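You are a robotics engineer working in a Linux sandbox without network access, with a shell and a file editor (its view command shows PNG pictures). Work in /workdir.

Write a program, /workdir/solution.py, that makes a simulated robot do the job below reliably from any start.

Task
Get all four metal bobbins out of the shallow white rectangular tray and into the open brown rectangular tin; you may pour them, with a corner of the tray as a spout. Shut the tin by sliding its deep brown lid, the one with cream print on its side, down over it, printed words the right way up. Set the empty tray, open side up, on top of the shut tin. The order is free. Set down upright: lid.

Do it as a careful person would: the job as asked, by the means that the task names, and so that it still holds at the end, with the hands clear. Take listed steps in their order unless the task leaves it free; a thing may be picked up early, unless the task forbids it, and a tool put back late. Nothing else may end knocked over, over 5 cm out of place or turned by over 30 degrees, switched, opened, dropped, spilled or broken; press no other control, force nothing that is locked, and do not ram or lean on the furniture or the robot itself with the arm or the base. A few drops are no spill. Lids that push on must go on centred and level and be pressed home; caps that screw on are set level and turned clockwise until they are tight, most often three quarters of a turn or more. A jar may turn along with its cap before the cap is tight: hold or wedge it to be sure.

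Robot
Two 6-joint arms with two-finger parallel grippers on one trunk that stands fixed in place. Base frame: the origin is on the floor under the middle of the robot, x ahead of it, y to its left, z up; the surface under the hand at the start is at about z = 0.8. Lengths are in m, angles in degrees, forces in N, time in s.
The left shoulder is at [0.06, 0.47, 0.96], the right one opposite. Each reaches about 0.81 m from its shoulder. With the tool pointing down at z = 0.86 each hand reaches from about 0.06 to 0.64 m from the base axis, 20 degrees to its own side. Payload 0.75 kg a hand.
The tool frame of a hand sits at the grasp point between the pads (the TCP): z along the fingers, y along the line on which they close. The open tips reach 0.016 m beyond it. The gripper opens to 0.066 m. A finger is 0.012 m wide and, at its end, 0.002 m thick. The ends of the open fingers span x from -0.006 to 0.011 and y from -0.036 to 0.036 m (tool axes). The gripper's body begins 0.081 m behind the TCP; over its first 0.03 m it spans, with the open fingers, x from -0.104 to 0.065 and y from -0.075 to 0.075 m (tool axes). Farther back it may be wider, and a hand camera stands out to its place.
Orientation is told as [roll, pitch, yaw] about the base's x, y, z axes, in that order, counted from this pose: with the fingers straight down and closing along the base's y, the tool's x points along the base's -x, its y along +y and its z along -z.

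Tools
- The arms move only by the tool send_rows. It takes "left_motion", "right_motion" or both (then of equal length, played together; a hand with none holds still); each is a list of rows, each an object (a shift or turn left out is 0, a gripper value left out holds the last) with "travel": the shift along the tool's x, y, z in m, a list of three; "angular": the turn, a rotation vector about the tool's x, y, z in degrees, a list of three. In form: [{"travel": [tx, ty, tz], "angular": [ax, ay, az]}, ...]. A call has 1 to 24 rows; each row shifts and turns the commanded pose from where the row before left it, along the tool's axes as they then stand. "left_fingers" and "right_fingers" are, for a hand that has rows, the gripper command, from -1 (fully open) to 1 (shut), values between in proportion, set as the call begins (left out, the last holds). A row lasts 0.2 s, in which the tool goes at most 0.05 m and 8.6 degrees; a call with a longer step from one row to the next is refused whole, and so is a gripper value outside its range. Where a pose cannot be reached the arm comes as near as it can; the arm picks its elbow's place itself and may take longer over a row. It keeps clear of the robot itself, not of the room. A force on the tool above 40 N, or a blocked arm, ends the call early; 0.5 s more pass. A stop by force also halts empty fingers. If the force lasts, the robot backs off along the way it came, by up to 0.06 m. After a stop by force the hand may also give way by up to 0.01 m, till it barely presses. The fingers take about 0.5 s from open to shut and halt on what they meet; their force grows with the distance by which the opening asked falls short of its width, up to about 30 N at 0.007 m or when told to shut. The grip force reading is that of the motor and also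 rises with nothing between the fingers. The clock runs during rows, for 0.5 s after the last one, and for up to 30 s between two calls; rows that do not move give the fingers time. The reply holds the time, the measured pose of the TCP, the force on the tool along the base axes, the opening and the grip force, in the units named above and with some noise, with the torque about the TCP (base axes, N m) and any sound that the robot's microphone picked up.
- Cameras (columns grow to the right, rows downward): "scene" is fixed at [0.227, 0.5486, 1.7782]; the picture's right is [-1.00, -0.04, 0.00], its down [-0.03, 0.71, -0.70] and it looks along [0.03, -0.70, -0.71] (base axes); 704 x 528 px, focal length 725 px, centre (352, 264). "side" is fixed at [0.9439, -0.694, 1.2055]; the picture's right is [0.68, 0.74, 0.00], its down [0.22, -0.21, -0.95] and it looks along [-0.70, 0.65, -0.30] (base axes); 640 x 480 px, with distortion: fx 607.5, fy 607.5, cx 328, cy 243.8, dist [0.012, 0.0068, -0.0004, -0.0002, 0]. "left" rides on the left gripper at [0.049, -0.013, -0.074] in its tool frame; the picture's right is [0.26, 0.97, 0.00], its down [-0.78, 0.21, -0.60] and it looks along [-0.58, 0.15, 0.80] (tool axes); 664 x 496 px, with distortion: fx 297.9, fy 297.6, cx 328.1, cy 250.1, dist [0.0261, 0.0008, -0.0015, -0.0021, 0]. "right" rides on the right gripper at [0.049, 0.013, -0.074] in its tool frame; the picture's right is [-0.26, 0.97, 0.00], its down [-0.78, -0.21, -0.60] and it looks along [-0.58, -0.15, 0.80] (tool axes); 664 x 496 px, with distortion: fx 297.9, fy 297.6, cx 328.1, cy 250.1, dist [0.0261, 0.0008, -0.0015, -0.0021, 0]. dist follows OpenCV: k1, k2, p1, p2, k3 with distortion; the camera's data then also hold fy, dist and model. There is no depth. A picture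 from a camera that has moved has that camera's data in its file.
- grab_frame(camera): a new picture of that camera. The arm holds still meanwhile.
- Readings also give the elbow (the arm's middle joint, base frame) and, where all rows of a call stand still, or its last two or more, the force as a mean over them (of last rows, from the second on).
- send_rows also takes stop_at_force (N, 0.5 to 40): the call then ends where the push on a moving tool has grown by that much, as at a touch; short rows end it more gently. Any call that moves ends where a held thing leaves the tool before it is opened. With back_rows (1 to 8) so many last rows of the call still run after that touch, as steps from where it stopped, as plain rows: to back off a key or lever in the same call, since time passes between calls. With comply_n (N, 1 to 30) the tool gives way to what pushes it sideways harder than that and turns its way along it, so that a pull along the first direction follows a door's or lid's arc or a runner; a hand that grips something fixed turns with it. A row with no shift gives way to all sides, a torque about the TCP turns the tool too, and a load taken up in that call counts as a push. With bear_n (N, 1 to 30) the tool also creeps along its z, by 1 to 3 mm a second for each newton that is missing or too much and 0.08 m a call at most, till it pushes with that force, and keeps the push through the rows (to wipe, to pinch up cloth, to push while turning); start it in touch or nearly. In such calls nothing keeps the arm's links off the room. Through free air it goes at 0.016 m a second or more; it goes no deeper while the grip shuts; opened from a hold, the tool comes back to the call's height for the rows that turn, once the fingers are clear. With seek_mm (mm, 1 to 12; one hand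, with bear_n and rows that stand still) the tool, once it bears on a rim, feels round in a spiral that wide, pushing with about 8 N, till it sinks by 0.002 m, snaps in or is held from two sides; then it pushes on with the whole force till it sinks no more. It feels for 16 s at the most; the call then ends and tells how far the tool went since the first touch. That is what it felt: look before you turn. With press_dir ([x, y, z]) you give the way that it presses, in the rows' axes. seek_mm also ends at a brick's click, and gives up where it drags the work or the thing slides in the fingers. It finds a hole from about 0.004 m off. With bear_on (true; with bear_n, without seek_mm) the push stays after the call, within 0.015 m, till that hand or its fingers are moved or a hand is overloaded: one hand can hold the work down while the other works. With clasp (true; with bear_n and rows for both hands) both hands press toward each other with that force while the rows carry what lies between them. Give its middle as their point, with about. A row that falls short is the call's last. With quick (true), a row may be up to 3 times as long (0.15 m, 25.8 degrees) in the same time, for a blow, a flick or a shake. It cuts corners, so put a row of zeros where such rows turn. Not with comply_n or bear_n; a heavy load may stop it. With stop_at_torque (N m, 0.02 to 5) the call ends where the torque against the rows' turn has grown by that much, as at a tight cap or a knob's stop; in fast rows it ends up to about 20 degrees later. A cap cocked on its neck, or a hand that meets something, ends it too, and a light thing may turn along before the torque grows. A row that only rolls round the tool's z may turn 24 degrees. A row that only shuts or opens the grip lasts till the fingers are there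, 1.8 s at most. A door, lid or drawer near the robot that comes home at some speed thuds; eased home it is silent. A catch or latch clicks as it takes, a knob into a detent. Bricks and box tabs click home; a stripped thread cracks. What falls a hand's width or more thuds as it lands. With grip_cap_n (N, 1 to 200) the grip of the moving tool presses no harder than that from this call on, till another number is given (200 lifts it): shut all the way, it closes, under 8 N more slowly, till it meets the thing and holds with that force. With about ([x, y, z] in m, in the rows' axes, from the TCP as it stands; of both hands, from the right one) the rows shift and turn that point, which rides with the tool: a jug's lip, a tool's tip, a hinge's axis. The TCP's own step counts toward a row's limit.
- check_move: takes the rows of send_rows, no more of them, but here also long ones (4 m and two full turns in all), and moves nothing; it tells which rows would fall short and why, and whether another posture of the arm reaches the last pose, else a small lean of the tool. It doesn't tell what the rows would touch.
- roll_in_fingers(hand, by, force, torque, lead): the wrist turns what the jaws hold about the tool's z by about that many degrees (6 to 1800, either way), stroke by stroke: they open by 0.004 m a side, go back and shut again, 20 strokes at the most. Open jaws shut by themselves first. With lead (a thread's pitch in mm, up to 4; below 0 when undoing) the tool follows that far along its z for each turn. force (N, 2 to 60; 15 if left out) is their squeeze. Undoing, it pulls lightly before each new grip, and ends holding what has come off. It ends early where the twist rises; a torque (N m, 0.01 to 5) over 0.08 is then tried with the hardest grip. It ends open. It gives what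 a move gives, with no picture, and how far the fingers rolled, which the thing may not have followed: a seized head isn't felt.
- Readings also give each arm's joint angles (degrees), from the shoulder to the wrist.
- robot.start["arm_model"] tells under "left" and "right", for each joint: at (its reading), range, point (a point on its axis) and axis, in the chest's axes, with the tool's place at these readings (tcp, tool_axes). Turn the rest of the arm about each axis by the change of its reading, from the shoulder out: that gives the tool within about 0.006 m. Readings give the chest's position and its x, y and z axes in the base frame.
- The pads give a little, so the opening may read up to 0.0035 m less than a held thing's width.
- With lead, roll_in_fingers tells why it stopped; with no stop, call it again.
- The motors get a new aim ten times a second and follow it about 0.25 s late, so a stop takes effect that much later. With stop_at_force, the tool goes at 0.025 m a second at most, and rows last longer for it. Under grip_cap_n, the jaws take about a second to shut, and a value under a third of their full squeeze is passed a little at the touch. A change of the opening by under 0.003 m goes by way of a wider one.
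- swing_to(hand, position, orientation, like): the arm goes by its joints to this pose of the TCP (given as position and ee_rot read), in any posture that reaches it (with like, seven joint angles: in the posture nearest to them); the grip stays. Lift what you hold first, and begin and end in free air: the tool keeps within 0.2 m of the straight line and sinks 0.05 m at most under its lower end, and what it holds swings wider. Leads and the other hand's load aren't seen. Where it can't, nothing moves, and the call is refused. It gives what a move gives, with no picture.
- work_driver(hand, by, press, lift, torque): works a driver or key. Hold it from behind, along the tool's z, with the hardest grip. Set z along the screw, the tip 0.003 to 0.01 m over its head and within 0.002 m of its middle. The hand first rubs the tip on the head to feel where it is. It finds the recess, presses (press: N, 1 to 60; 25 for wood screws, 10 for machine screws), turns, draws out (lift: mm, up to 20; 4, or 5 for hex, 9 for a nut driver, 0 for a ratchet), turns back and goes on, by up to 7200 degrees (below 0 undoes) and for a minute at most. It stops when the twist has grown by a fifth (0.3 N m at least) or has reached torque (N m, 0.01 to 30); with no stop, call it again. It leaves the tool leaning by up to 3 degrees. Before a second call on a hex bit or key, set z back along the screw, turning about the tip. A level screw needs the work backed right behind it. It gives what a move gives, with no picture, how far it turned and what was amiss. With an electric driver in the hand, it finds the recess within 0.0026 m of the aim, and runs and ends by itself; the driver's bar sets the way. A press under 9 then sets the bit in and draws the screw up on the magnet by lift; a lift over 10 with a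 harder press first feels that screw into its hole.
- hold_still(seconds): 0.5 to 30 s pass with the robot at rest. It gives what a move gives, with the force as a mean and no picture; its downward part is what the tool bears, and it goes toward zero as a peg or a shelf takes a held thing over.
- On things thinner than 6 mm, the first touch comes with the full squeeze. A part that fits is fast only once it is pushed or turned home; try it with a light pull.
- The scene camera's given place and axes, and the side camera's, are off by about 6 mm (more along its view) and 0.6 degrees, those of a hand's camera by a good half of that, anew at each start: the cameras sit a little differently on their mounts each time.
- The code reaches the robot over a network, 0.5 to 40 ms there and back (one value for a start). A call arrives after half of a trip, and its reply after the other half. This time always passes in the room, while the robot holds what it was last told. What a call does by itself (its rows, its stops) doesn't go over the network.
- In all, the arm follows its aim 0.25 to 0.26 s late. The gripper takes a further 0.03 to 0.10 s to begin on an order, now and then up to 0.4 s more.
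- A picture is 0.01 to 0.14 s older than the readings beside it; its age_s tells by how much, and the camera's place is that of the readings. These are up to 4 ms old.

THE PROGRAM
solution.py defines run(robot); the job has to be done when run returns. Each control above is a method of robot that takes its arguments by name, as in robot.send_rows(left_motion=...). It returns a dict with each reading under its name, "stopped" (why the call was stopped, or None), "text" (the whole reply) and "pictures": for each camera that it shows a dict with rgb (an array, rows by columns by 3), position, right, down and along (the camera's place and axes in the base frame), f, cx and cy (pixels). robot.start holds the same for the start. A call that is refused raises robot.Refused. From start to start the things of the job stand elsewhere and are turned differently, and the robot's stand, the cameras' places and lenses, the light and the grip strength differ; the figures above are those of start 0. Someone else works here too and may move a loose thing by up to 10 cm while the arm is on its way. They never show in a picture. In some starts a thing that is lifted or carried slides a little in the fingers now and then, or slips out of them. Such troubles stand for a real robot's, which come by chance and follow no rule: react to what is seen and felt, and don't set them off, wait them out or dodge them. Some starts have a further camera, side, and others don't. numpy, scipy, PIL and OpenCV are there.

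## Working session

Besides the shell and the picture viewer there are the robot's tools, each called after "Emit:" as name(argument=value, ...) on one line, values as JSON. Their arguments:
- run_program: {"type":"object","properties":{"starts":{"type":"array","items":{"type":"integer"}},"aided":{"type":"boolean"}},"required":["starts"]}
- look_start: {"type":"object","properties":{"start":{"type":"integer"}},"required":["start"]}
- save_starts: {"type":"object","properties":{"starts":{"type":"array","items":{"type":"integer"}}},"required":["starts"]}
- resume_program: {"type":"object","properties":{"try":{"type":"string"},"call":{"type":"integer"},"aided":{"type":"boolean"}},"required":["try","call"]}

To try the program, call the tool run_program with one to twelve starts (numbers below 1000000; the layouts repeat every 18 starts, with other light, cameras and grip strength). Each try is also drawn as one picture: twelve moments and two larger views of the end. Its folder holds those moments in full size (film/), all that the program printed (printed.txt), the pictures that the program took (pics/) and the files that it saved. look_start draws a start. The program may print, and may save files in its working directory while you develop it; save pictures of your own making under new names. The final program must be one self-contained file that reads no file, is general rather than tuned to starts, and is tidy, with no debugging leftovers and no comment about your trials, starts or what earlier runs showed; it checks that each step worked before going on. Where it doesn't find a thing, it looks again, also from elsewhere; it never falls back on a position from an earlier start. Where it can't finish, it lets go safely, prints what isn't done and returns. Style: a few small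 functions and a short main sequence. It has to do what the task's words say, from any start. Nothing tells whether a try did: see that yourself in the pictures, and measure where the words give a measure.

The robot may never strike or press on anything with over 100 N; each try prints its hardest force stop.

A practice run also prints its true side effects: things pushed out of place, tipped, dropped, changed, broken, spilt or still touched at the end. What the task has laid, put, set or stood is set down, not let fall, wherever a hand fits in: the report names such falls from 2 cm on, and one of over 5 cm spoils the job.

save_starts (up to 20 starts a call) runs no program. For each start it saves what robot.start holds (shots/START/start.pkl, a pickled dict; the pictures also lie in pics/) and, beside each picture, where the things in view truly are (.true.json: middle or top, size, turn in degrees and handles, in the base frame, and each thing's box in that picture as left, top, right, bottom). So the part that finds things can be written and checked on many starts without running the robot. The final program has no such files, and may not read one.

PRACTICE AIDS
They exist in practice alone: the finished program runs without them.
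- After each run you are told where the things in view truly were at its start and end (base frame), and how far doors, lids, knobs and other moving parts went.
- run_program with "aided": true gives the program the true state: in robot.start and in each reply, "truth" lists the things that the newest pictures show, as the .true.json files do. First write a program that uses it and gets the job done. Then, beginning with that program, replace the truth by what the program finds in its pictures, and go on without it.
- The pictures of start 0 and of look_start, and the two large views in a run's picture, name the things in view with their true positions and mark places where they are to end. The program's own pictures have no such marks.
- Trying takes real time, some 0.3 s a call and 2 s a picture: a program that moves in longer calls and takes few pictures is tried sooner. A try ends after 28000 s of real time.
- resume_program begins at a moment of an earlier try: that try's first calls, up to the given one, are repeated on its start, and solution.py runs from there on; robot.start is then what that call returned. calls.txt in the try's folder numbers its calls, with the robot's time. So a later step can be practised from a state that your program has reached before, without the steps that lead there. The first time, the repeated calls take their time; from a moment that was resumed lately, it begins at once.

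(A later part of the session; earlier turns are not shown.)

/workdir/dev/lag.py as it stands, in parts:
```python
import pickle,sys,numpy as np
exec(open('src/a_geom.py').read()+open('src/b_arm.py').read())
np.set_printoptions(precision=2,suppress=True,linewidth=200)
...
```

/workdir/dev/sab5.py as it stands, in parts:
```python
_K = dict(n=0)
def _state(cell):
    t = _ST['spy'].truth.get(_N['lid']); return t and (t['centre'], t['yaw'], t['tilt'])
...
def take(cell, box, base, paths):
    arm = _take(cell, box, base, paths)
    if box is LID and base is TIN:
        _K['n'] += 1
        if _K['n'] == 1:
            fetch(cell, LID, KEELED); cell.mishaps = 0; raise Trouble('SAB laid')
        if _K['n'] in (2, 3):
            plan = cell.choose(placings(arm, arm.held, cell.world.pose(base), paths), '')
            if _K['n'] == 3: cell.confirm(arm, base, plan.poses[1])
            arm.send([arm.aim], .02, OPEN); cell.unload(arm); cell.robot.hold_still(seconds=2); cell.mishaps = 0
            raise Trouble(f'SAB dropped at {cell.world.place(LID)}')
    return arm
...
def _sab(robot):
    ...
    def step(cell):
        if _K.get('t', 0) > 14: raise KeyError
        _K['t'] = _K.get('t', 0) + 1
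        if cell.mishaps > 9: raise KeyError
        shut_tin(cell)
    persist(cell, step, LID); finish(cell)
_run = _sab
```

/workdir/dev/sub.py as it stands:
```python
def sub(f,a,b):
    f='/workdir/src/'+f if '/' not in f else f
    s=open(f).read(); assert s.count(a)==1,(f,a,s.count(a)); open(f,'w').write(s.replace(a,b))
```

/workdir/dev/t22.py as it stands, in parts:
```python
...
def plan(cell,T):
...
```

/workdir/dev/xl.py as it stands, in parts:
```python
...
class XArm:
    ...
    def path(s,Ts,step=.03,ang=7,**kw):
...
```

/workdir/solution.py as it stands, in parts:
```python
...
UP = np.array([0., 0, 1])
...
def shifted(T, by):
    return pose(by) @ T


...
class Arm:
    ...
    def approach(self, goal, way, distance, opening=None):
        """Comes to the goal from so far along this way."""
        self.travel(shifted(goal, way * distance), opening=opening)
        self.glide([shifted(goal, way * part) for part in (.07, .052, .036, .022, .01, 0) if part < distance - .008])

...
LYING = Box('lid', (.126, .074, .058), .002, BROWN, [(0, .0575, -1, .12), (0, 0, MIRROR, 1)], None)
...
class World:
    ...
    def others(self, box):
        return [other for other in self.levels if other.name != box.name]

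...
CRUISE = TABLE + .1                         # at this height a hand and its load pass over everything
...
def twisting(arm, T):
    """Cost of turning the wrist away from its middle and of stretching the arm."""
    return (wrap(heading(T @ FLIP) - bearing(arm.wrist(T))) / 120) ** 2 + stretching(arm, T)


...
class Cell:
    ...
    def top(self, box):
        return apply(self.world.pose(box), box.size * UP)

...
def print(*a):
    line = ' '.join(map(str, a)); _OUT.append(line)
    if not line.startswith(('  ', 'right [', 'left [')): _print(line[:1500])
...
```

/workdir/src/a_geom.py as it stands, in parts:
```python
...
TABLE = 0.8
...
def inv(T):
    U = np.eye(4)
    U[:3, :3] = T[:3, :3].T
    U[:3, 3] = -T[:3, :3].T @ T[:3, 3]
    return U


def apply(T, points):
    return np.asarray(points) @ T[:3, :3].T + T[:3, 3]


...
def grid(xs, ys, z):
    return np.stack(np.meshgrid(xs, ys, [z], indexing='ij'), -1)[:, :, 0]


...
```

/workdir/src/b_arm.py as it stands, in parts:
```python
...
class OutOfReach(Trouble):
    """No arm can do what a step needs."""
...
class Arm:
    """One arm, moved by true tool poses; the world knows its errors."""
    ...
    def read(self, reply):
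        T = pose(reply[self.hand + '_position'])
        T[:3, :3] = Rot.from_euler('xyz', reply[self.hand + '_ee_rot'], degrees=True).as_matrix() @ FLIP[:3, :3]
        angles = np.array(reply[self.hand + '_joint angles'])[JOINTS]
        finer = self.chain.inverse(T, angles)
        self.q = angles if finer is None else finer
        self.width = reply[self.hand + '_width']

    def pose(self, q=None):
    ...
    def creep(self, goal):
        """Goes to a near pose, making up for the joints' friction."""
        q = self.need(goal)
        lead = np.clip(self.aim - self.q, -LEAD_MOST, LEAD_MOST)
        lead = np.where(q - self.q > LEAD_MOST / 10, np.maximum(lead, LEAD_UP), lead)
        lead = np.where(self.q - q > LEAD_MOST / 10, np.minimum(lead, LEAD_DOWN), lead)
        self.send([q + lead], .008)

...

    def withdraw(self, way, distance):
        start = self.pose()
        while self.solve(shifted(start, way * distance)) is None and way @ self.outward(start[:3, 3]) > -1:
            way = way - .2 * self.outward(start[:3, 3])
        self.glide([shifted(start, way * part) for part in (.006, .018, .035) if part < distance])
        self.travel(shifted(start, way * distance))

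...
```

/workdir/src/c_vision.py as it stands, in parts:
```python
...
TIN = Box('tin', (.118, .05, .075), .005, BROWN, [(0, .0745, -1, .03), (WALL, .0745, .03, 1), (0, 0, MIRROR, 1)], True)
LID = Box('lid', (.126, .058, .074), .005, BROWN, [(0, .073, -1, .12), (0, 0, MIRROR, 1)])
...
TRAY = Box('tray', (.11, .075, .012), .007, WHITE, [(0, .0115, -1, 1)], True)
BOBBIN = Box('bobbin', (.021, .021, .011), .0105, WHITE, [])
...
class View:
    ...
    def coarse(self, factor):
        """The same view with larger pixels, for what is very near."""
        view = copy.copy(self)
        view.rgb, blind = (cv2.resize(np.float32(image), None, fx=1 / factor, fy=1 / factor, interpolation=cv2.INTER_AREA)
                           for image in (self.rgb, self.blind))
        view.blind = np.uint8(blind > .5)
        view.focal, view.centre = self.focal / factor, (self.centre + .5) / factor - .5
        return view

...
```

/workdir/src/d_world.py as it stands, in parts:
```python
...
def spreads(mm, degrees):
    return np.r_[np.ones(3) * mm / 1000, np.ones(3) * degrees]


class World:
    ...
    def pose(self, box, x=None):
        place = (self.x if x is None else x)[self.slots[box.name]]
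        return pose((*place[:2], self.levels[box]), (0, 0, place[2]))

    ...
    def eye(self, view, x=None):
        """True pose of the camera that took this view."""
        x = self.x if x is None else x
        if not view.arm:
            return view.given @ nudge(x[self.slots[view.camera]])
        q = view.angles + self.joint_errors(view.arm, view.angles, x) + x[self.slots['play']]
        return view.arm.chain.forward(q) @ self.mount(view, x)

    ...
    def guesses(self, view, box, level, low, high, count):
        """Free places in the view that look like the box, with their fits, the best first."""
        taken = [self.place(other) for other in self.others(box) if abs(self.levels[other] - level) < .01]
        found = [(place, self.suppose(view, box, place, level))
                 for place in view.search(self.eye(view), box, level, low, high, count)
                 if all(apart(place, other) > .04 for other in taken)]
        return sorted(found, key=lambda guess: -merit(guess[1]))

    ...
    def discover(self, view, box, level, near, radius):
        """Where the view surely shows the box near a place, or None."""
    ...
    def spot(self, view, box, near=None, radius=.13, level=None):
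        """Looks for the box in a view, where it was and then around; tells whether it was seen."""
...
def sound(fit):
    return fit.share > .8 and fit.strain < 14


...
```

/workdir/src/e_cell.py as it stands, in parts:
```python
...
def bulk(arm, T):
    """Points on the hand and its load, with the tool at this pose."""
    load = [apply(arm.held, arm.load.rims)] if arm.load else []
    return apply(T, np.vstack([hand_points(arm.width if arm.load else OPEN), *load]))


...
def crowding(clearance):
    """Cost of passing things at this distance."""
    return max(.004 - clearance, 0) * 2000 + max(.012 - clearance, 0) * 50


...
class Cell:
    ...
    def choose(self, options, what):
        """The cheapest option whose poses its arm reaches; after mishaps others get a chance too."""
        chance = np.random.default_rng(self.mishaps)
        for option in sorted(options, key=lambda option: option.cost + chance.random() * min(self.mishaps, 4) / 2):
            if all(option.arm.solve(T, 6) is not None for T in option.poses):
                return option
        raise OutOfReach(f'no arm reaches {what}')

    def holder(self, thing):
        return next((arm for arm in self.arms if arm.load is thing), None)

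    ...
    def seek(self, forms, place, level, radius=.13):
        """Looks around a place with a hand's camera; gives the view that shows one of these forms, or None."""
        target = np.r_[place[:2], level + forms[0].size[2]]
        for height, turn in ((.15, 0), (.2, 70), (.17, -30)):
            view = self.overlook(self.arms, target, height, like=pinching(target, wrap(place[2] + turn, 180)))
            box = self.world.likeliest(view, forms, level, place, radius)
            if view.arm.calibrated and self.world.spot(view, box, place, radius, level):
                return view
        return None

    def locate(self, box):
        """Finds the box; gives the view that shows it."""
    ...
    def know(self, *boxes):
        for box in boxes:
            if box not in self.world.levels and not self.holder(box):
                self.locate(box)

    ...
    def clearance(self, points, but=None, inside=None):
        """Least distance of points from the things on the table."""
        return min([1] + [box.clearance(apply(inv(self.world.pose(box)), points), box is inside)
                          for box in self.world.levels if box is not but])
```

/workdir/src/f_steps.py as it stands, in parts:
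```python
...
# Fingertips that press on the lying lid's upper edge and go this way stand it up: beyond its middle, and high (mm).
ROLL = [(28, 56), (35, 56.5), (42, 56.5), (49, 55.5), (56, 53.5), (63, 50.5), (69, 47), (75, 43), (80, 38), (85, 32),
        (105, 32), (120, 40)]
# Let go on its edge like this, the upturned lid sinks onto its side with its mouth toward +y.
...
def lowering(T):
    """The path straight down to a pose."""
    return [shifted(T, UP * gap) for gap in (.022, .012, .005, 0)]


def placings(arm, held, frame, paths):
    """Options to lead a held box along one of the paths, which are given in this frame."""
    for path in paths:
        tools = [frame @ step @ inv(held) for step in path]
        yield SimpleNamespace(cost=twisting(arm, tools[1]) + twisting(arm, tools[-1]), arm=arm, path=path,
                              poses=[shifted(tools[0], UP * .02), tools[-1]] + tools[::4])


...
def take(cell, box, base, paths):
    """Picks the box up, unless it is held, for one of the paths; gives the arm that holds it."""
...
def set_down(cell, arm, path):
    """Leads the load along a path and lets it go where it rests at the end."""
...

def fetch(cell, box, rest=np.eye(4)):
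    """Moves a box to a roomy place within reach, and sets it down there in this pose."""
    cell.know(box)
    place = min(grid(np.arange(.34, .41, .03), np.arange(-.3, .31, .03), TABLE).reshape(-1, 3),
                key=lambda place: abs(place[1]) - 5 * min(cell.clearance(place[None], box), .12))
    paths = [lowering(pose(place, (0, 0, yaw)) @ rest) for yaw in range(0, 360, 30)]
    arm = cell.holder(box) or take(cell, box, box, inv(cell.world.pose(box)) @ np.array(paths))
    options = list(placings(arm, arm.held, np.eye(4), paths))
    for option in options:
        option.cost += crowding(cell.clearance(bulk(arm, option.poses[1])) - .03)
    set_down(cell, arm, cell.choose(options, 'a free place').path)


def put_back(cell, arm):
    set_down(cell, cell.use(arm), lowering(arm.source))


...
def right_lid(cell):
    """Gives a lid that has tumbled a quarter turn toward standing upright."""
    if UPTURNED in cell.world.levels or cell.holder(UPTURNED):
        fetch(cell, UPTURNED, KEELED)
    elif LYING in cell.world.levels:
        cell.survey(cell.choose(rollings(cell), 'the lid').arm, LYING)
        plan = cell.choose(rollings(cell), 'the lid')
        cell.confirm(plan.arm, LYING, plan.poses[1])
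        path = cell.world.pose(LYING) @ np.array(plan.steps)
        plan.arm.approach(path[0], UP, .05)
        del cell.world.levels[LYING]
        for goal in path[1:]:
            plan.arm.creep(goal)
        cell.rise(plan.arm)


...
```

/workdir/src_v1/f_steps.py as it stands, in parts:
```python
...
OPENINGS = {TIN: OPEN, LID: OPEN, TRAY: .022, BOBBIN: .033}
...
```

View /tmp/v.png

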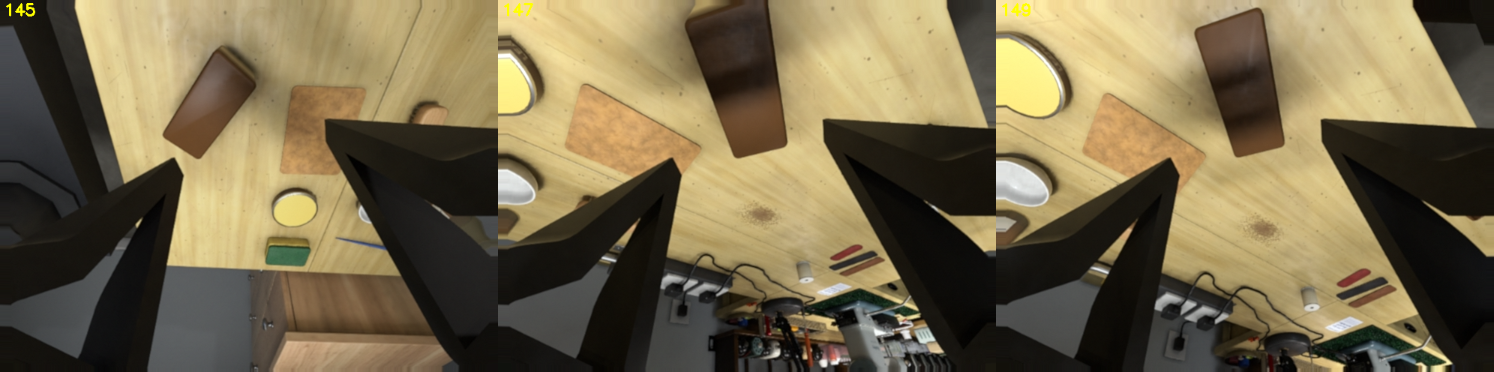

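```bash
cd /workdir; python3 - <<'E'
exec(open('/workdir/dev/sub.py').read())
sub('e_cell.py','''        """Looks around a place with a hand's camera; gives the view that shows one of these forms, or None."""
        target = np.r_[place[:2], level + forms[0].size[2]]
''','''        """Gives a view of the first form near a place, or a second view of another form, or None."""
        target, likely = np.r_[place[:2], level + forms[0].size[2]], forms[:1]
''')
sub('e_cell.py','''            if view.arm.calibrated and self.world.spot(view, box, place, radius, level):
                return view
''','''            if view.arm.calibrated and self.world.spot(view, box, place, radius, level):
                if box in likely:
                    return view
                likely.append(box)
''')
s=open('src/f_steps.py').read()
a=s.index('def fetch(');b=s.index('def put_back(')
s=s[:a]+'''def shift(cell, box, paths):
    """Takes the box and leads it along one of these paths, with the hand clear of other things."""
    arm = take(cell, box, box, paths if cell.holder(box) else inv(cell.world.pose(box)) @ np.array(paths))
    options = list(placings(arm, arm.held, np.eye(4), paths))
    for option in options:
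        option.cost += crowding(cell.clearance(bulk(arm, option.poses[1])) - .03)
    set_down(cell, arm, cell.choose(options, 'a free place').path)


def fetch(cell, box, rest=np.eye(4)):
    """Moves a box to a roomy place as near the tin as an arm gets it, and sets it down there in this pose."""
    cell.know(box)
    places = [(place, cell.clearance(place[None], box))
              for place in grid((.34, .4), np.arange(-.4, .4, .04), TABLE).reshape(-1, 3)]
    places.sort(key=lambda spot: abs(spot[0][1] - cell.world.place(TIN)[1]) - 5 * min(spot[1], .13))
    for place in [place for place, room in places if room > .08]:
        with contextlib.suppress(OutOfReach):
            return shift(cell, box, [lowering(pose(place, (0, 0, yaw)) @ rest) for yaw in range(0, 360, 30)])
    raise OutOfReach(f'no arm gets the {box.name} to a free place')


'''+s[b:]
open('src/f_steps.py','w').write(s)
E
cat dev/t22.py | head -50; cat dev/sab3.py
```

```text
exec(open('/workdir/dev/t7.py').read().split("if __name__")[0])
def elb(p): return round(min(p.arm.solve(T)[2] for T in p.poses)), round(p.arm.solve(p.poses[4] if len(p.poses)>4 else p.poses[0])[2])
def plan(cell,T):
    W=cell.world;W.levels={};o=''
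    for b in (TIN,LID,TRAY): W.put(b,T[b.name])
    feet=[apply(W.pose(TRAY),(a*.025,b*.017,FLOOR)) for a in(1,-1) for b in(1,-1)]
    arm=bobbin_arm(cell,np.mean(feet,0));d=cell.choose(bobbin_drops(cell,arm),'drop');o+=f'{arm.hand[0]} drop {d.cost:.1f} lean {lean(d.poses[0]):.0f} e{elb(d)} '
    g=[cell.choose(bobbin_grips(cell,arm,f,feet),'bobbin') for f in feet]
    o+=str([(round(lean(p.poses[0])),elb(p)[1]) for p in g])
    p=cell.choose(takings(cell,LID,TIN,list(hooking())),'lid');o+=f' | lid {p.arm.hand[0]} {p.cost:.1f} lean {lean(p.grip):.0f} e{elb(p)}'
    W.put(LID,T['tin'],SEAT);del W.levels[TIN]
    p=cell.choose(takings(cell,TRAY,LID,[lowering(pose(LID.size*UP,(0,0,f))) for f in(0,180)]),'tray');o+=f' | tray {p.arm.hand[0]} {p.cost:.1f} lean {lean(p.grip):.0f} e{elb(p)}'
    return o
if len(sys.argv)>1:
    def twisting(arm, T):
        wrist = apply(T, [0, 0, -.2]) - arm.shoulder
        turn = wrap(heading(T @ FLIP) - np.degrees(np.arctan2(wrist[1], wrist[0])))
        return (turn / 120) ** 2 + (max(np.linalg.norm(wrist) - float(sys.argv[1]), 0) / float(sys.argv[2]))**2
for i in range(18):
    s=pickle.load(open(f'shots/{i}/start.pkl','rb'));cell=Cell(SimpleNamespace(start=s))
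    print(i,plan(cell,start_truth(i)))


_K = dict(far={}, stack=0)
def _far(step, n):
    def f(cell):
        k = _K['far'][step] = _K['far'].get(step, 0) + 1
        if k <= n:
            cell.know(LID, TIN)
            raise OutOfReach('SAB far')
        step(cell)
    f.__name__ = step.__name__
    return f
_set_down = set_down
def set_down(cell, arm, path):
    if arm.load is TRAY and path[-1][2, 3] > .85 and not _K['stack']:
        _set_down(cell, arm, [T @ pose((0, .021, 0)) for T in path]); _K['stack'] = 1; print('SAB off centre')
    else: _set_down(cell, arm, path)
def _never(cell, arm):
    cell.confirm(arm, TIN, cell.choose(bobbin_drops(cell, arm), 'the tin').poses[0], .095); cell.mishaps += 3
    raise Trouble('SAB never')
_run0 = _run
def _run(robot):
    global fill_tin, drop_bobbin
    if int(abs(robot.start['left_position'][0]) * 1e4) % 4 == 1: drop_bobbin = _never
    else: fill_tin = _far(fill_tin, 1)
    _run0(robot)
```

```bash
cd /workdir; python3 - <<'E'
exec(open('/workdir/dev/sub.py').read())
sub('f_steps.py',"arm = take(cell, box, box, paths if cell.holder(box) else inv(cell.world.pose(box)) @ np.array(paths))","arm = cell.holder(box) or take(cell, box, box, inv(cell.world.pose(box)) @ np.array(paths))")
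E
awk 'length>120{print FILENAME":"FNR": "$0}' src/*.py; python3 -m pyflakes --version 2>&1 | head -1; sh dev/build.sh final; python3 - <<'E'
import ast,re
s=open('/workdir/solution.py').read();t=ast.parse(s)
names=[n.name for n in ast.walk(t) if isinstance(n,(ast.FunctionDef,ast.ClassDef))]+[x.id for n in t.body if isinstance(n,ast.Assign) for y in n.targets for x in ast.walk(y) if isinstance(x,ast.Name)]
print([n for n in names if len(re.findall(r'\b'+n+r'\b',s))<2])
print(sorted([(n.end_lineno-n.lineno+1,n.name) for n in ast.walk(t) if isinstance(n,ast.FunctionDef)])[-8:])
E
```

```text
src/c_vision.py:122:         view.rgb, blind = (cv2.resize(np.float32(image), None, fx=1 / factor, fy=1 / factor, interpolation=cv2.INTER_AREA)
src/c_vision.py:255:         peaks = (scores > least) & (scores == cv2.dilate(scores, cv2.getStructuringElement(cv2.MORPH_ELLIPSE, (69, 69))))
src/d_world.py:13:         doubts = {'play': [.06, .12, .15, .2, .2, .2], 'scene': spreads([6, 6, 12], .7), 'side': spreads([6, 6, 12], .7)}
src/d_world.py:143:             place = self.discover(view, box, level, self.place(box) if near is None else near, radius) if radius else None
src/f_steps.py:18:         (4, 6.5, 29, 0, 0), (4, 6.5, 41, 0, 0), (4, 6.5, 53, 0, 0), (4, 6.5, 63, 0, 0), (4, 6.5, 70, 0, 0), (4, 6.5, 75, 0, 0)]
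src/f_steps.py:65:     arm.approach(goal, -goal[:3, 2], CRUISE + .01 - goal[2, 3] if thing in (TRAY, BOBBIN) else .06, OPENINGS[thing.name])
src/f_steps.py:158:         cost = lean / 10 - depth / 10 + twisting(arm, T) + crowding(cell.clearance(apply(T, points), inside=TIN) + .0005)
src/f_steps.py:268:     hints = [hint for view in cell.overview for hint, fit in world.guesses(view, TIN, TABLE, place[:2] - .14, place[:2] + .14, 3)
python3.13: No module named pyflakes
1289 solution.py
['run']
[(15, 'overlook'), (15, 'spot'), (16, 'bobbins'), (18, 'scan'), (19, 'edges'), (20, 'persist'), (22, 'contour'), (25, 'fit')]
```

```bash
cd /workdir; python3 - <<'E'
exec(open('/workdir/dev/sub.py').read())
sub('c_vision.py','''        view = copy.copy(self)
        view.rgb, blind = (cv2.resize(np.float32(image), None, fx=1 / factor, fy=1 / factor, interpolation=cv2.INTER_AREA)
''','''        view, scale = copy.copy(self), 1 / factor
        view.rgb, blind = (cv2.resize(np.float32(image), None, fx=scale, fy=scale, interpolation=cv2.INTER_AREA)
''')
sub('c_vision.py','''        peaks = (scores > least) & (scores == cv2.dilate(scores, cv2.getStructuringElement(cv2.MORPH_ELLIPSE, (69, 69))))
''','''        highest = cv2.dilate(scores, cv2.getStructuringElement(cv2.MORPH_ELLIPSE, (69, 69)))
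        peaks = (scores > least) & (scores == highest)
''')
sub('d_world.py','''        doubts = {'play': [.06, .12, .15, .2, .2, .2], 'scene': spreads([6, 6, 12], .7), 'side': spreads([6, 6, 12], .7)}
''','''        doubts = {'play': [.06, .12, .15, .2, .2, .2]}
        for camera in ('scene', 'side'):
            doubts[camera] = spreads([6, 6, 12], .7)
''')
sub('d_world.py','''            place = self.discover(view, box, level, self.place(box) if near is None else near, radius) if radius else None
''','''            near = self.place(box) if near is None else near
            place = self.discover(view, box, level, near, radius) if radius else None
''')
sub('f_steps.py','''        (4, 6.5, 29, 0, 0), (4, 6.5, 41, 0, 0), (4, 6.5, 53, 0, 0), (4, 6.5, 63, 0, 0), (4, 6.5, 70, 0, 0), (4, 6.5, 75, 0, 0)]''',
'''        *[(4, 6.5, depth, 0, 0) for depth in (29, 41, 53, 63, 70, 75)]]''')
sub('f_steps.py','''    arm.approach(goal, -goal[:3, 2], CRUISE + .01 - goal[2, 3] if thing in (TRAY, BOBBIN) else .06, OPENINGS[thing.name])
''','''    distance = CRUISE + .01 - goal[2, 3] if thing in (TRAY, BOBBIN) else .06
    arm.approach(goal, -goal[:3, 2], distance, OPENINGS[thing.name])
''')
sub('f_steps.py','''        cost = lean / 10 - depth / 10 + twisting(arm, T) + crowding(cell.clearance(apply(T, points), inside=TIN) + .0005)
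''','''        room = cell.clearance(apply(T, points), inside=TIN) + .0005
        cost = lean / 10 - depth / 10 + twisting(arm, T) + crowding(room)
''')
sub('f_steps.py','''    hints = [hint for view in cell.overview for hint, fit in world.guesses(view, TIN, TABLE, place[:2] - .14, place[:2] + .14, 3)
             if sound(fit)]
''','''    hints = [hint for view in cell.overview
             for hint, fit in world.guesses(view, TIN, TABLE, place[:2] - .14, place[:2] + .14, 3) if sound(fit)]
''')
s=open('src/a_geom.py').read()
doc='''"""Puts four bobbins from a tray into a tin, shuts the tin with its lid and stands the tray on top.

The things are found by fitting their outlines to the hand cameras' pictures, which also shows how far
the arms and cameras are from where they are read. Each step is checked and tried anew after a mishap.
"""
'''
open('src/a_geom.py','w').write(doc+s)
E
awk 'length>120{print FILENAME":"FNR": "$0}' src/*.py; cp -r src src_v5; sh dev/build.sh; cat > dev/sab6.py <<'E'


_s5 = open('/workdir/dev/sab5.py').read() if 0 else None
E
python3 - <<'E'
a=open('/workdir/dev/sab5.py').read().replace("_K['n'] in (2, 3)","False").replace('_run = _sab','')
b='''
_K['far'] = {}
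def _far(step, n):
    def f(cell):
        k = _K['far'][step] = _K['far'].get(step, 0) + 1
        if k <= n:
            cell.know(LID, TIN)
            raise OutOfReach('SAB far')
        step(cell)
    f.__name__ = step.__name__
    return f
_run0 = _run
def _run(robot):
    global fill_tin, shut_tin
    fill_tin = _far(fill_tin, 1)
    _run0(robot)
'''
open('/workdir/dev/sab6.py','w').write(a+b)
E
cat dev/sab6.py >> solution.py; python3 -m py_compile solution.py
```

```text
1384 solution.py
```

Emit:
run_program(starts=[177,179,182], aided=true)

```text
start 177: the program ran to its end; ended at 558 s after 347 calls; force stops 4, the hardest at 50 N; side effects: none; picture: runs/022_start177/film.png
truly, at the start (base frame, m): full bobbin middle [0.363, 0.01, 0.809], turned -90.0 degrees; accessory tin middle [0.435, -0.228, 0.837], turned -45.0 degrees; empty bobbin middle [0.363, -0.04, 0.809], turned -90.0 degrees; empty bobbin middle [0.397, -0.04, 0.809], turned -90.0 degrees; full bobbin middle [0.397, 0.01, 0.809], turned -90.0 degrees; accessory tin lid middle [0.372, -0.345, 0.837], turned 166.0 degrees; bobbin tray middle [0.38, -0.015, 0.806], turned -90.0 degrees; leather tab middle [0.56, -0.01, 0.801], turned -83.0 degrees; leather strap middle [0.575, 0.05, 0.801], turned -95.0 degrees; leather strap middle [0.58, 0.11, 0.801], turned -86.0 degrees
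truly, at the end (base frame, m): full bobbin middle [0.443, -0.237, 0.82], turned -44.0 degrees; accessory tin middle [0.435, -0.228, 0.837], turned -45.0 degrees; empty bobbin middle [0.446, -0.235, 0.809], turned -59.0 degrees; empty bobbin middle [0.427, -0.218, 0.809], turned -44.0 degrees; full bobbin middle [0.425, -0.217, 0.82], turned -60.0 degrees; accessory tin lid middle [0.289, -0.325, 0.829], turned -124.0 degrees; bobbin tray middle [0.337, -0.048, 0.806], turned -89.0 degrees; leather panel middle [0.57, -0.4, 0.801], turned -87.0 degrees; leather wax tin middle [0.56, -0.55, 0.811], turned -90.0 degrees
LOC 3 [0] [  0.38  -0.35 -14.68] ([0.372, -0.345, 0.837], 166.0, 0)
SAB far
SAB laid
LOC 199 [1] [ 0.32 -0.35 59.17] ([0.318, -0.353, 0.829], -121.0, 90)
the lid has turned over
LOC 229 [2] [ 0.3  -0.34 59.25] ([0.297, -0.34, 0.837], -121.0, 180)
the lid has turned over
LOC 275 [1] [ 0.3  -0.33 56.2 ] ([0.298, -0.335, 0.829], -124.0, 90)
the lid has turned over
stopped in row 2 (right hand): the force on the tool passed its limit at 47 N (the readings are from after the stop); the commanded pose is now the measured one
LOC 293 [1] [ 0.3  -0.33 56.14] ([0.295, -0.332, 0.829], -124.0, 90)
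the lid has turned over
stopped in row 2 (right hand): the force on the tool passed its limit at 50 N (the readings are from after the stop); the commanded pose is now the measured one
LOC 311 [1] [ 0.3  -0.33 56.23] ([0.294, -0.331, 0.829], -124.0, 90)
the lid has turned over
stopped in row 2 (right hand): the force on the tool passed its limit at 44 N (the readings are from after the stop); the commanded pose is now the measured one
LOC 328 [1] [ 0.3  -0.32 56.03] ([0.29, -0.326, 0.829], -124.0, 90)
the lid has turned over
stopped in row 2 (right hand): the force on the tool passed its limit at 50 N (the readings are from after the stop); the commanded pose is now the measured one
LOC 346 [1] [ 0.29 -0.32 56.05] ([0.289, -0.325, 0.829], -124.0, 90)
the lid has turned over
not done: shut the tin
not done: stack the tray
real 826 cpu 116 calls 347

start 179: the program ran to its end; ended at 604 s after 403 calls; force stops 0; side effects: none; picture: runs/022_start179/film.png
truly, at the start (base frame, m): full bobbin middle [0.29, 0.085, 0.809], turned -90.0 degrees; accessory tin middle [0.307, -0.12, 0.837], turned -90.0 degrees; empty bobbin middle [0.29, 0.035, 0.809], turned -90.0 degrees; empty bobbin middle [0.324, 0.035, 0.809], turned -90.0 degrees; full bobbin middle [0.324, 0.085, 0.809], turned -90.0 degrees; accessory tin lid middle [0.401, -0.204, 0.837], turned -96.0 degrees; bobbin tray middle [0.307, 0.06, 0.806], turned -90.0 degrees; leather tab middle [0.487, 0.065, 0.801], turned -83.0 degrees; leather strap middle [0.502, 0.125, 0.801], turned -95.0 degrees; leather strap middle [0.507, 0.185, 0.801], turned -86.0 degrees; heavy thread spool middle [0.597, 0.025, 0.822], turned -90.0 degrees
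truly, at the end (base frame, m): full bobbin middle [0.324, -0.121, 0.809], turned 115.0 degrees; accessory tin middle [0.315, -0.114, 0.837], turned -90.0 degrees; empty bobbin middle [0.307, -0.123, 0.815], turned 83.0 degrees; empty bobbin middle [0.324, -0.098, 0.809], turned 87.0 degrees; full bobbin middle [0.301, -0.101, 0.815], turned 73.0 degrees; accessory tin lid middle [0.314, -0.113, 0.842], turned 90.0 degrees; bobbin tray middle [0.314, -0.114, 0.885], turned -89.0 degrees; leather panel middle [0.62, -0.4, 0.801], turned -87.0 degrees; leather wax tin middle [0.61, -0.55, 0.811], turned -90.0 degrees; leather strap middle [0.507, 0.185, 0.801], turned -86.0 degrees
LOC 3 [0] [ 0.4  -0.2  85.29] ([0.401, -0.204, 0.837], -96.0, 0)
SAB far
the right arm fell short
LOC 210 [1] [  0.4   -0.28 119.88] ([0.399, -0.284, 0.829], -60.0, 90)
the lid has turned over
LOC 240 [1] [  0.42  -0.22 119.4 ] ([0.418, -0.229, 0.829], -60.0, 90)
the lid has turned over
LOC 266 [2] [  0.39  -0.24 119.87] ([0.393, -0.242, 0.837], -60.0, 180)
the lid has turned over
LOC 299 [1] [   0.41   -0.3  -151.01] ([0.414, -0.303, 0.829], 29.0, 90)
the lid has turned over
LOC 323 [0] [   0.42   -0.31 -151.01] ([0.423, -0.316, 0.837], 29.0, 0)
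real 898 cpu 98 calls 403

start 182: the program ran to its end; ended at 676 s after 440 calls; force stops 0; side effects: none; picture: runs/022_start182/film.png
truly, at the start (base frame, m): full bobbin middle [0.363, 0.263, 0.809], turned -90.0 degrees; accessory tin middle [0.298, 0.047, 0.837], turned 100.0 degrees; empty bobbin middle [0.363, 0.213, 0.809], turned -90.0 degrees; empty bobbin middle [0.397, 0.213, 0.809], turned -90.0 degrees; full bobbin middle [0.397, 0.263, 0.809], turned -90.0 degrees; accessory tin lid middle [0.482, -0.124, 0.837], turned 78.0 degrees; bobbin tray middle [0.38, 0.238, 0.806], turned -90.0 degrees; leather strap middle [0.575, 0.303, 0.801], turned -95.0 degrees; leather tab middle [0.56, 0.243, 0.801], turned -83.0 degrees; leather strap middle [0.58, 0.363, 0.801], turned -86.0 degrees; heavy thread spool middle [0.67, 0.203, 0.822], turned -90.0 degrees; repair ticket middle [0.734, 0.465, 0.801]
truly, at the end (base frame, m): accessory tin middle [0.303, 0.052, 0.837], turned 100.0 degrees; accessory tin lid middle [0.302, 0.052, 0.842], turned 100.0 degrees; bobbin tray middle [0.306, 0.053, 0.885], turned -80.0 degrees; leather wax tin middle [0.56, -0.45, 0.811], turned -90.0 degrees; leather strap middle [0.58, 0.363, 0.801], turned -86.0 degrees; leather panel middle [0.57, -0.3, 0.801], turned -87.0 degrees; leather strap middle [0.575, 0.303, 0.801], turned -95.0 degrees; sponge middle [0.57, -0.58, 0.816]; leather tab middle [0.56, 0.243, 0.801], turned -83.0 degrees
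LOC 3 [0] [ 0.48 -0.15 82.35] ([0.482, -0.124, 0.837], 78.0, 0)
SAB far
SAB laid
LOC 205 [] [  0.44  -0.1  119.79] ([0.398, -0.119, 0.829], 124.0, 90)
the right arm fell short
LOC 210 [1] [  0.41  -0.12 124.63] ([0.398, -0.119, 0.829], 124.0, 90)
the lid has turned over
LOC 240 [2] [  0.38  -0.13 125.11] ([0.384, -0.127, 0.843], 124.0, 120)
the lid has turned over
LOC 274 [1] [  0.38  -0.14 121.39] ([0.369, -0.144, 0.829], 121.0, 90)
the lid has turned over
LOC 300 [1] [  0.39  -0.13 120.52] ([0.386, -0.137, 0.829], 120.0, 90)
the lid has turned over
LOC 326 [1] [  0.41  -0.13 118.54] ([0.404, -0.129, 0.829], 118.0, 90)
the lid has turned over
LOC 350 [0] [  0.38  -0.14 118.77] ([0.375, -0.14, 0.837], 118.0, 0)
real 1014 cpu 110 calls 440
```

```bash
cd /workdir; grep -n -A22 "^LOC 275" runs/022_start177/debug.txt | cut -c1-330; echo; grep -n -B7 -A2 "fell short" runs/022_start179/debug.txt | cut -c1-420;  grep -n -B3 -A2 "fell short" runs/022_start182/debug.txt | cut -c1-420
```

```text
232:LOC 275 [1] [ 0.3  -0.33 56.2 ] ([0.298, -0.335, 0.829], -124.0, 90)
233-the lid has turned over
234-   spot 278 right lid True share 0.97 at 0.304 -0.332 56.3 moved 0.7 true err [5.6 3.1] 0.3
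235-   spot 278 right tin True share 1.00 at 0.439 -0.225 -44.9 moved 0.5 true err [4.4 3.1] 0.1
236-      g280 z 0.907 err [ 0.2  1.3 -2.5] [ 0.1 -0.4  0.2] F 7.4 w 0.0658 
237-      g281 z 0.893 err [ 1.   1.4 -0.5] [ 0.2 -0.   0.4] F 7.2 w 0.0658 
238-      g282 z 0.881 err [ 2.6  0.2 -0.7] [-0.  -0.4 -0.3] F 6.7 w 0.0658 
239-      g283 z 0.871 err [1.1 0.5 3.3] [-0.  -0.4  0.1] F 27.4 w 0.0658 
240-      g284 z 0.872 err [ 6.  -2.3  3.1] [ 0.1 -1.2  0.3] F 34.4 w 0.0658 
241-   !! stopped 285 stopped in row 2 (right hand): the force on the tool passed its limit at 47 N (the readings are from after the stop); the commanded pose is now the measured one :: time: 456.0 | left_position: [0.327, 0.4213, 1.1082] | left_ee_rot: [-1.4, -0.8, -0.1] | left_ft_force: [-0.5, 0.3, 0.3] | left_ft_torque: [0.0,
242-stopped in row 2 (right hand): the force on the tool passed its limit at 47 N (the readings are from after the stop); the commanded pose is now the measured one
243-      g286 z 0.881 err [-0.7 -1.7 -2.5] [-0.3  0.2  0. ] F -9.9 w 0.0658 
244-      g287 z 0.893 err [0.1 0.1 0. ] [0.4 0.  0.1] F -10.1 w 0.0658 
245-      g288 z 0.910 err [-0.4 -0.6  0.6] [ 0.2  0.2 -0.4] F -9.3 w 0.0658 
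246-   spot 291 right lid True share 0.96 at 0.299 -0.331 56.1 moved 3.6 true err [3.7 0.6] 0.1
247-   spot 293 right lid True share 0.83 at 0.299 -0.331 56.1 moved 1.0 true err [4.3 1.4] 0.1
248-LOC 293 [1] [ 0.3  -0.33 56.14] ([0.295, -0.332, 0.829], -124.0, 90)
249-the lid has turned over
250-   spot 296 right lid True share 0.99 at 0.300 -0.330 56.2 moved 1.1 true err [5.2 2.1] 0.2
251-   spot 296 right tin True share 1.00 at 0.440 -0.225 -44.9 moved 0.4 true err [4.7 3.3] 0.1
252-      g298 z 0.907 err [ 0.1  0.5 -0.9] [ 0.1 -0.2 -0. ] F 6.6 w 0.0658 
253-      g299 z 0.893 err [ 0.9 -0.1 -0.5] [0.3 0.1 0. ] F 7.0 w 0.0658 
254-      g300 z 0.881 err [1.  0.  0.4] [ 0.2  0.1 -0. ] F 6.7 w 0.0658 

157-      g199 z 0.872 err [0.2 2.6 0.9] [-0.2 -0.6  0.6] F 8.5 w 0.0571 rel [151. 112.  22.] dyaw 31.0 tilt 56 0 base [0.307, -0.12, 0.837] est-true [-4.8  1.6 -1.3]
158-      g200 z 0.865 err [-0.   2.1  0.6] [ 0.5 -0.1  0.2] F 7.6 w 0.0571 rel [152. 112.  14.] dyaw 30.0 tilt 56 0 base [0.307, -0.12, 0.837] est-true [-4.9  1.9 -0.5]
159-      g201 z 0.860 err [-0.3  1.6  0.6] [ 0.5 -0.   0.2] F 8.4 w 0.0571 rel [152. 111.   9.] dyaw 30.0 tilt 56 0 base [0.307, -0.12, 0.837] est-true [-4.2  1.5 -0.6]
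160-      g203 z 0.862 err [-0.9  0.8 -5.2] [-0.1  0.6  0.7] F -14.9 w 0.066 
161-      g204 z 0.869 err [ 0.4 -0.6  0.4] [ 0.1 -0.  -0.4] F -13.7 w 0.066 
162-      g205 z 0.878 err [0.3 0.3 0.3] [ 0.  -0.2 -0.2] F -13.1 w 0.066 
163-   !! stopped 206 None :: time: 329.1 | left_position: [0.33, 0.4168, 1.1099] | left_ee_rot: [-2.8, -0.4, 2.1] | left_ft_force: [0.1, -0.1, -0.3] | left_ft_torque: [0.02, 0.0, -0.02] | left_width: 0.066 | left_finger_force: 0.0 | left_joint angles: [9.1, -15.9, 0.0, 97.3, 2.7, 97.7, 11.6] | left_elbow: [0.0367, 0.4757, 1.266] | right_position: [0.286, -0.3418, 0.9447] | right_ee_rot: [-56.9, 3.2, 121.9] | right_f
164:the right arm fell short
165-   spot 208 right lid True share 1.00 at 0.396 -0.280 119.8 moved 50.7 true err [-3.2  4. ] -0.2
166-   spot 210 right lid True share 0.88 at 0.396 -0.280 119.9 moved 0.3 true err [-3.5  4.1] -0.1
166-SAB laid
167-   !! stopped 205 None :: time: 330.0 | left_position: [0.3283, 0.4268, 1.1033] | left_ee_rot: [3.6, -1.4, 2.8] | left_ft_force: [3.2, -0.4, -0.2] | left_ft_torque: [-0.02, 0.03, -0.02] | left_width: 0.0659 | left_finger_force: 0.0 | left_joint angles: [12.0, -16.4, 0.0, 99.1, -3.8, 96.9, 14.3] | left_elbow: [0.0333, 0.4766, 1.263] | right_position: [0.3043, -0.1909, 0.9451] | right_ee_rot: [-47.8, -17.9, 123.2] 
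168-LOC 205 [] [  0.44  -0.1  119.79] ([0.398, -0.119, 0.829], 124.0, 90)
169:the right arm fell short
170-   spot 208 right lid True share 0.85 at 0.405 -0.119 124.6 moved 41.9 true err [7.4 0.3] 0.6
171-   spot 210 right lid True share 1.00 at 0.405 -0.118 124.6 moved 0.4 true err [7.5 0.7] 0.6
```

```bash
cd /workdir; python3 - <<'E'
exec(open('/workdir/dev/sub.py').read())
sub('b_arm.py','''        self.width = reply[self.hand + '_width']
''','''        self.width, self.push = reply[self.hand + '_width'], reply[self.hand + '_ft_force'][2]
''')
sub('b_arm.py','''    def withdraw(self, way, distance):''','''    def drag(self, goals):
        """Feels down for a surface at the first pose, then bears on it along the others."""
        self.approach(shifted(goals[0], UP * .005), UP, .05)
        free = self.push
        for height in np.arange(.002, -.009, -.002):
            if self.push < free + 9:
                self.creep(shifted(goals[0], UP * height))
        surface = self.pose()[2, 3] - goals[0][2, 3]
        for goal in goals[1:]:
            held_up = self.pose()[2, 3] - goal[2, 3] if self.push > free + 16 else -1
            self.creep(shifted(goal, UP * max(surface - .0015, held_up)))

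    def withdraw(self, way, distance):''')
sub('f_steps.py','''ROLL = [(28, 56), (35, 56.5), (42, 56.5), (49, 55.5), (56, 53.5), (63, 50.5), (69, 47), (75, 43), (80, 38), (85, 32),
        (105, 32), (120, 40)]''','''ROLL = [(26, 58), (33, 59), (40, 59), (47, 58.5), (54, 56.5), (61, 54), (67, 50), (74, 46), (80, 40), (85, 34),
        (105, 34), (120, 42)]''')
sub('f_steps.py','''        path = cell.world.pose(LYING) @ np.array(plan.steps)
        plan.arm.approach(path[0], UP, .05)
        del cell.world.levels[LYING]
        for goal in path[1:]:
            plan.arm.creep(goal)
''','''        path = cell.world.pose(LYING) @ np.array(plan.steps)
        del cell.world.levels[LYING]
        plan.arm.drag(path)
''')
a=open('/workdir/dev/sab5.py').read()
a=a.replace("if _K['n'] == 1:","if _K['n'] <= 2:").replace("_K['n'] in (2, 3)","False").replace("_K.get('t', 0) > 14","_K.get('t', 0) > 10").replace("    if box is LID and base is TIN:\n","    if box is LID and base is TIN:\n        if _K['n'] == 2: put_back(cell, arm); raise KeyError\n")
a+='''
_creep2 = Arm.creep
def _c2(s, goal):
    _creep2(s, goal)
    if _K.get('d') is not None: _K['d'].append(f"{_state(None)[2]}/{(s.pose()[2,3]-goal[2,3])*1000:.0f}/{s.push:.0f}")
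Arm.creep = _c2
_drag = Arm.drag
def _d2(s, goals):
    _K['d'] = []
    try: _drag(s, goals)
    finally: print('DRAG', *_K['d'][2:]); _K['d'] = None
Arm.drag = _d2
'''
open('/workdir/dev/sab7.py','w').write(a)
E
sh dev/build.sh; cat dev/sab7.py >> solution.py; python3 -m py_compile solution.py
```

```text
1394 solution.py
```

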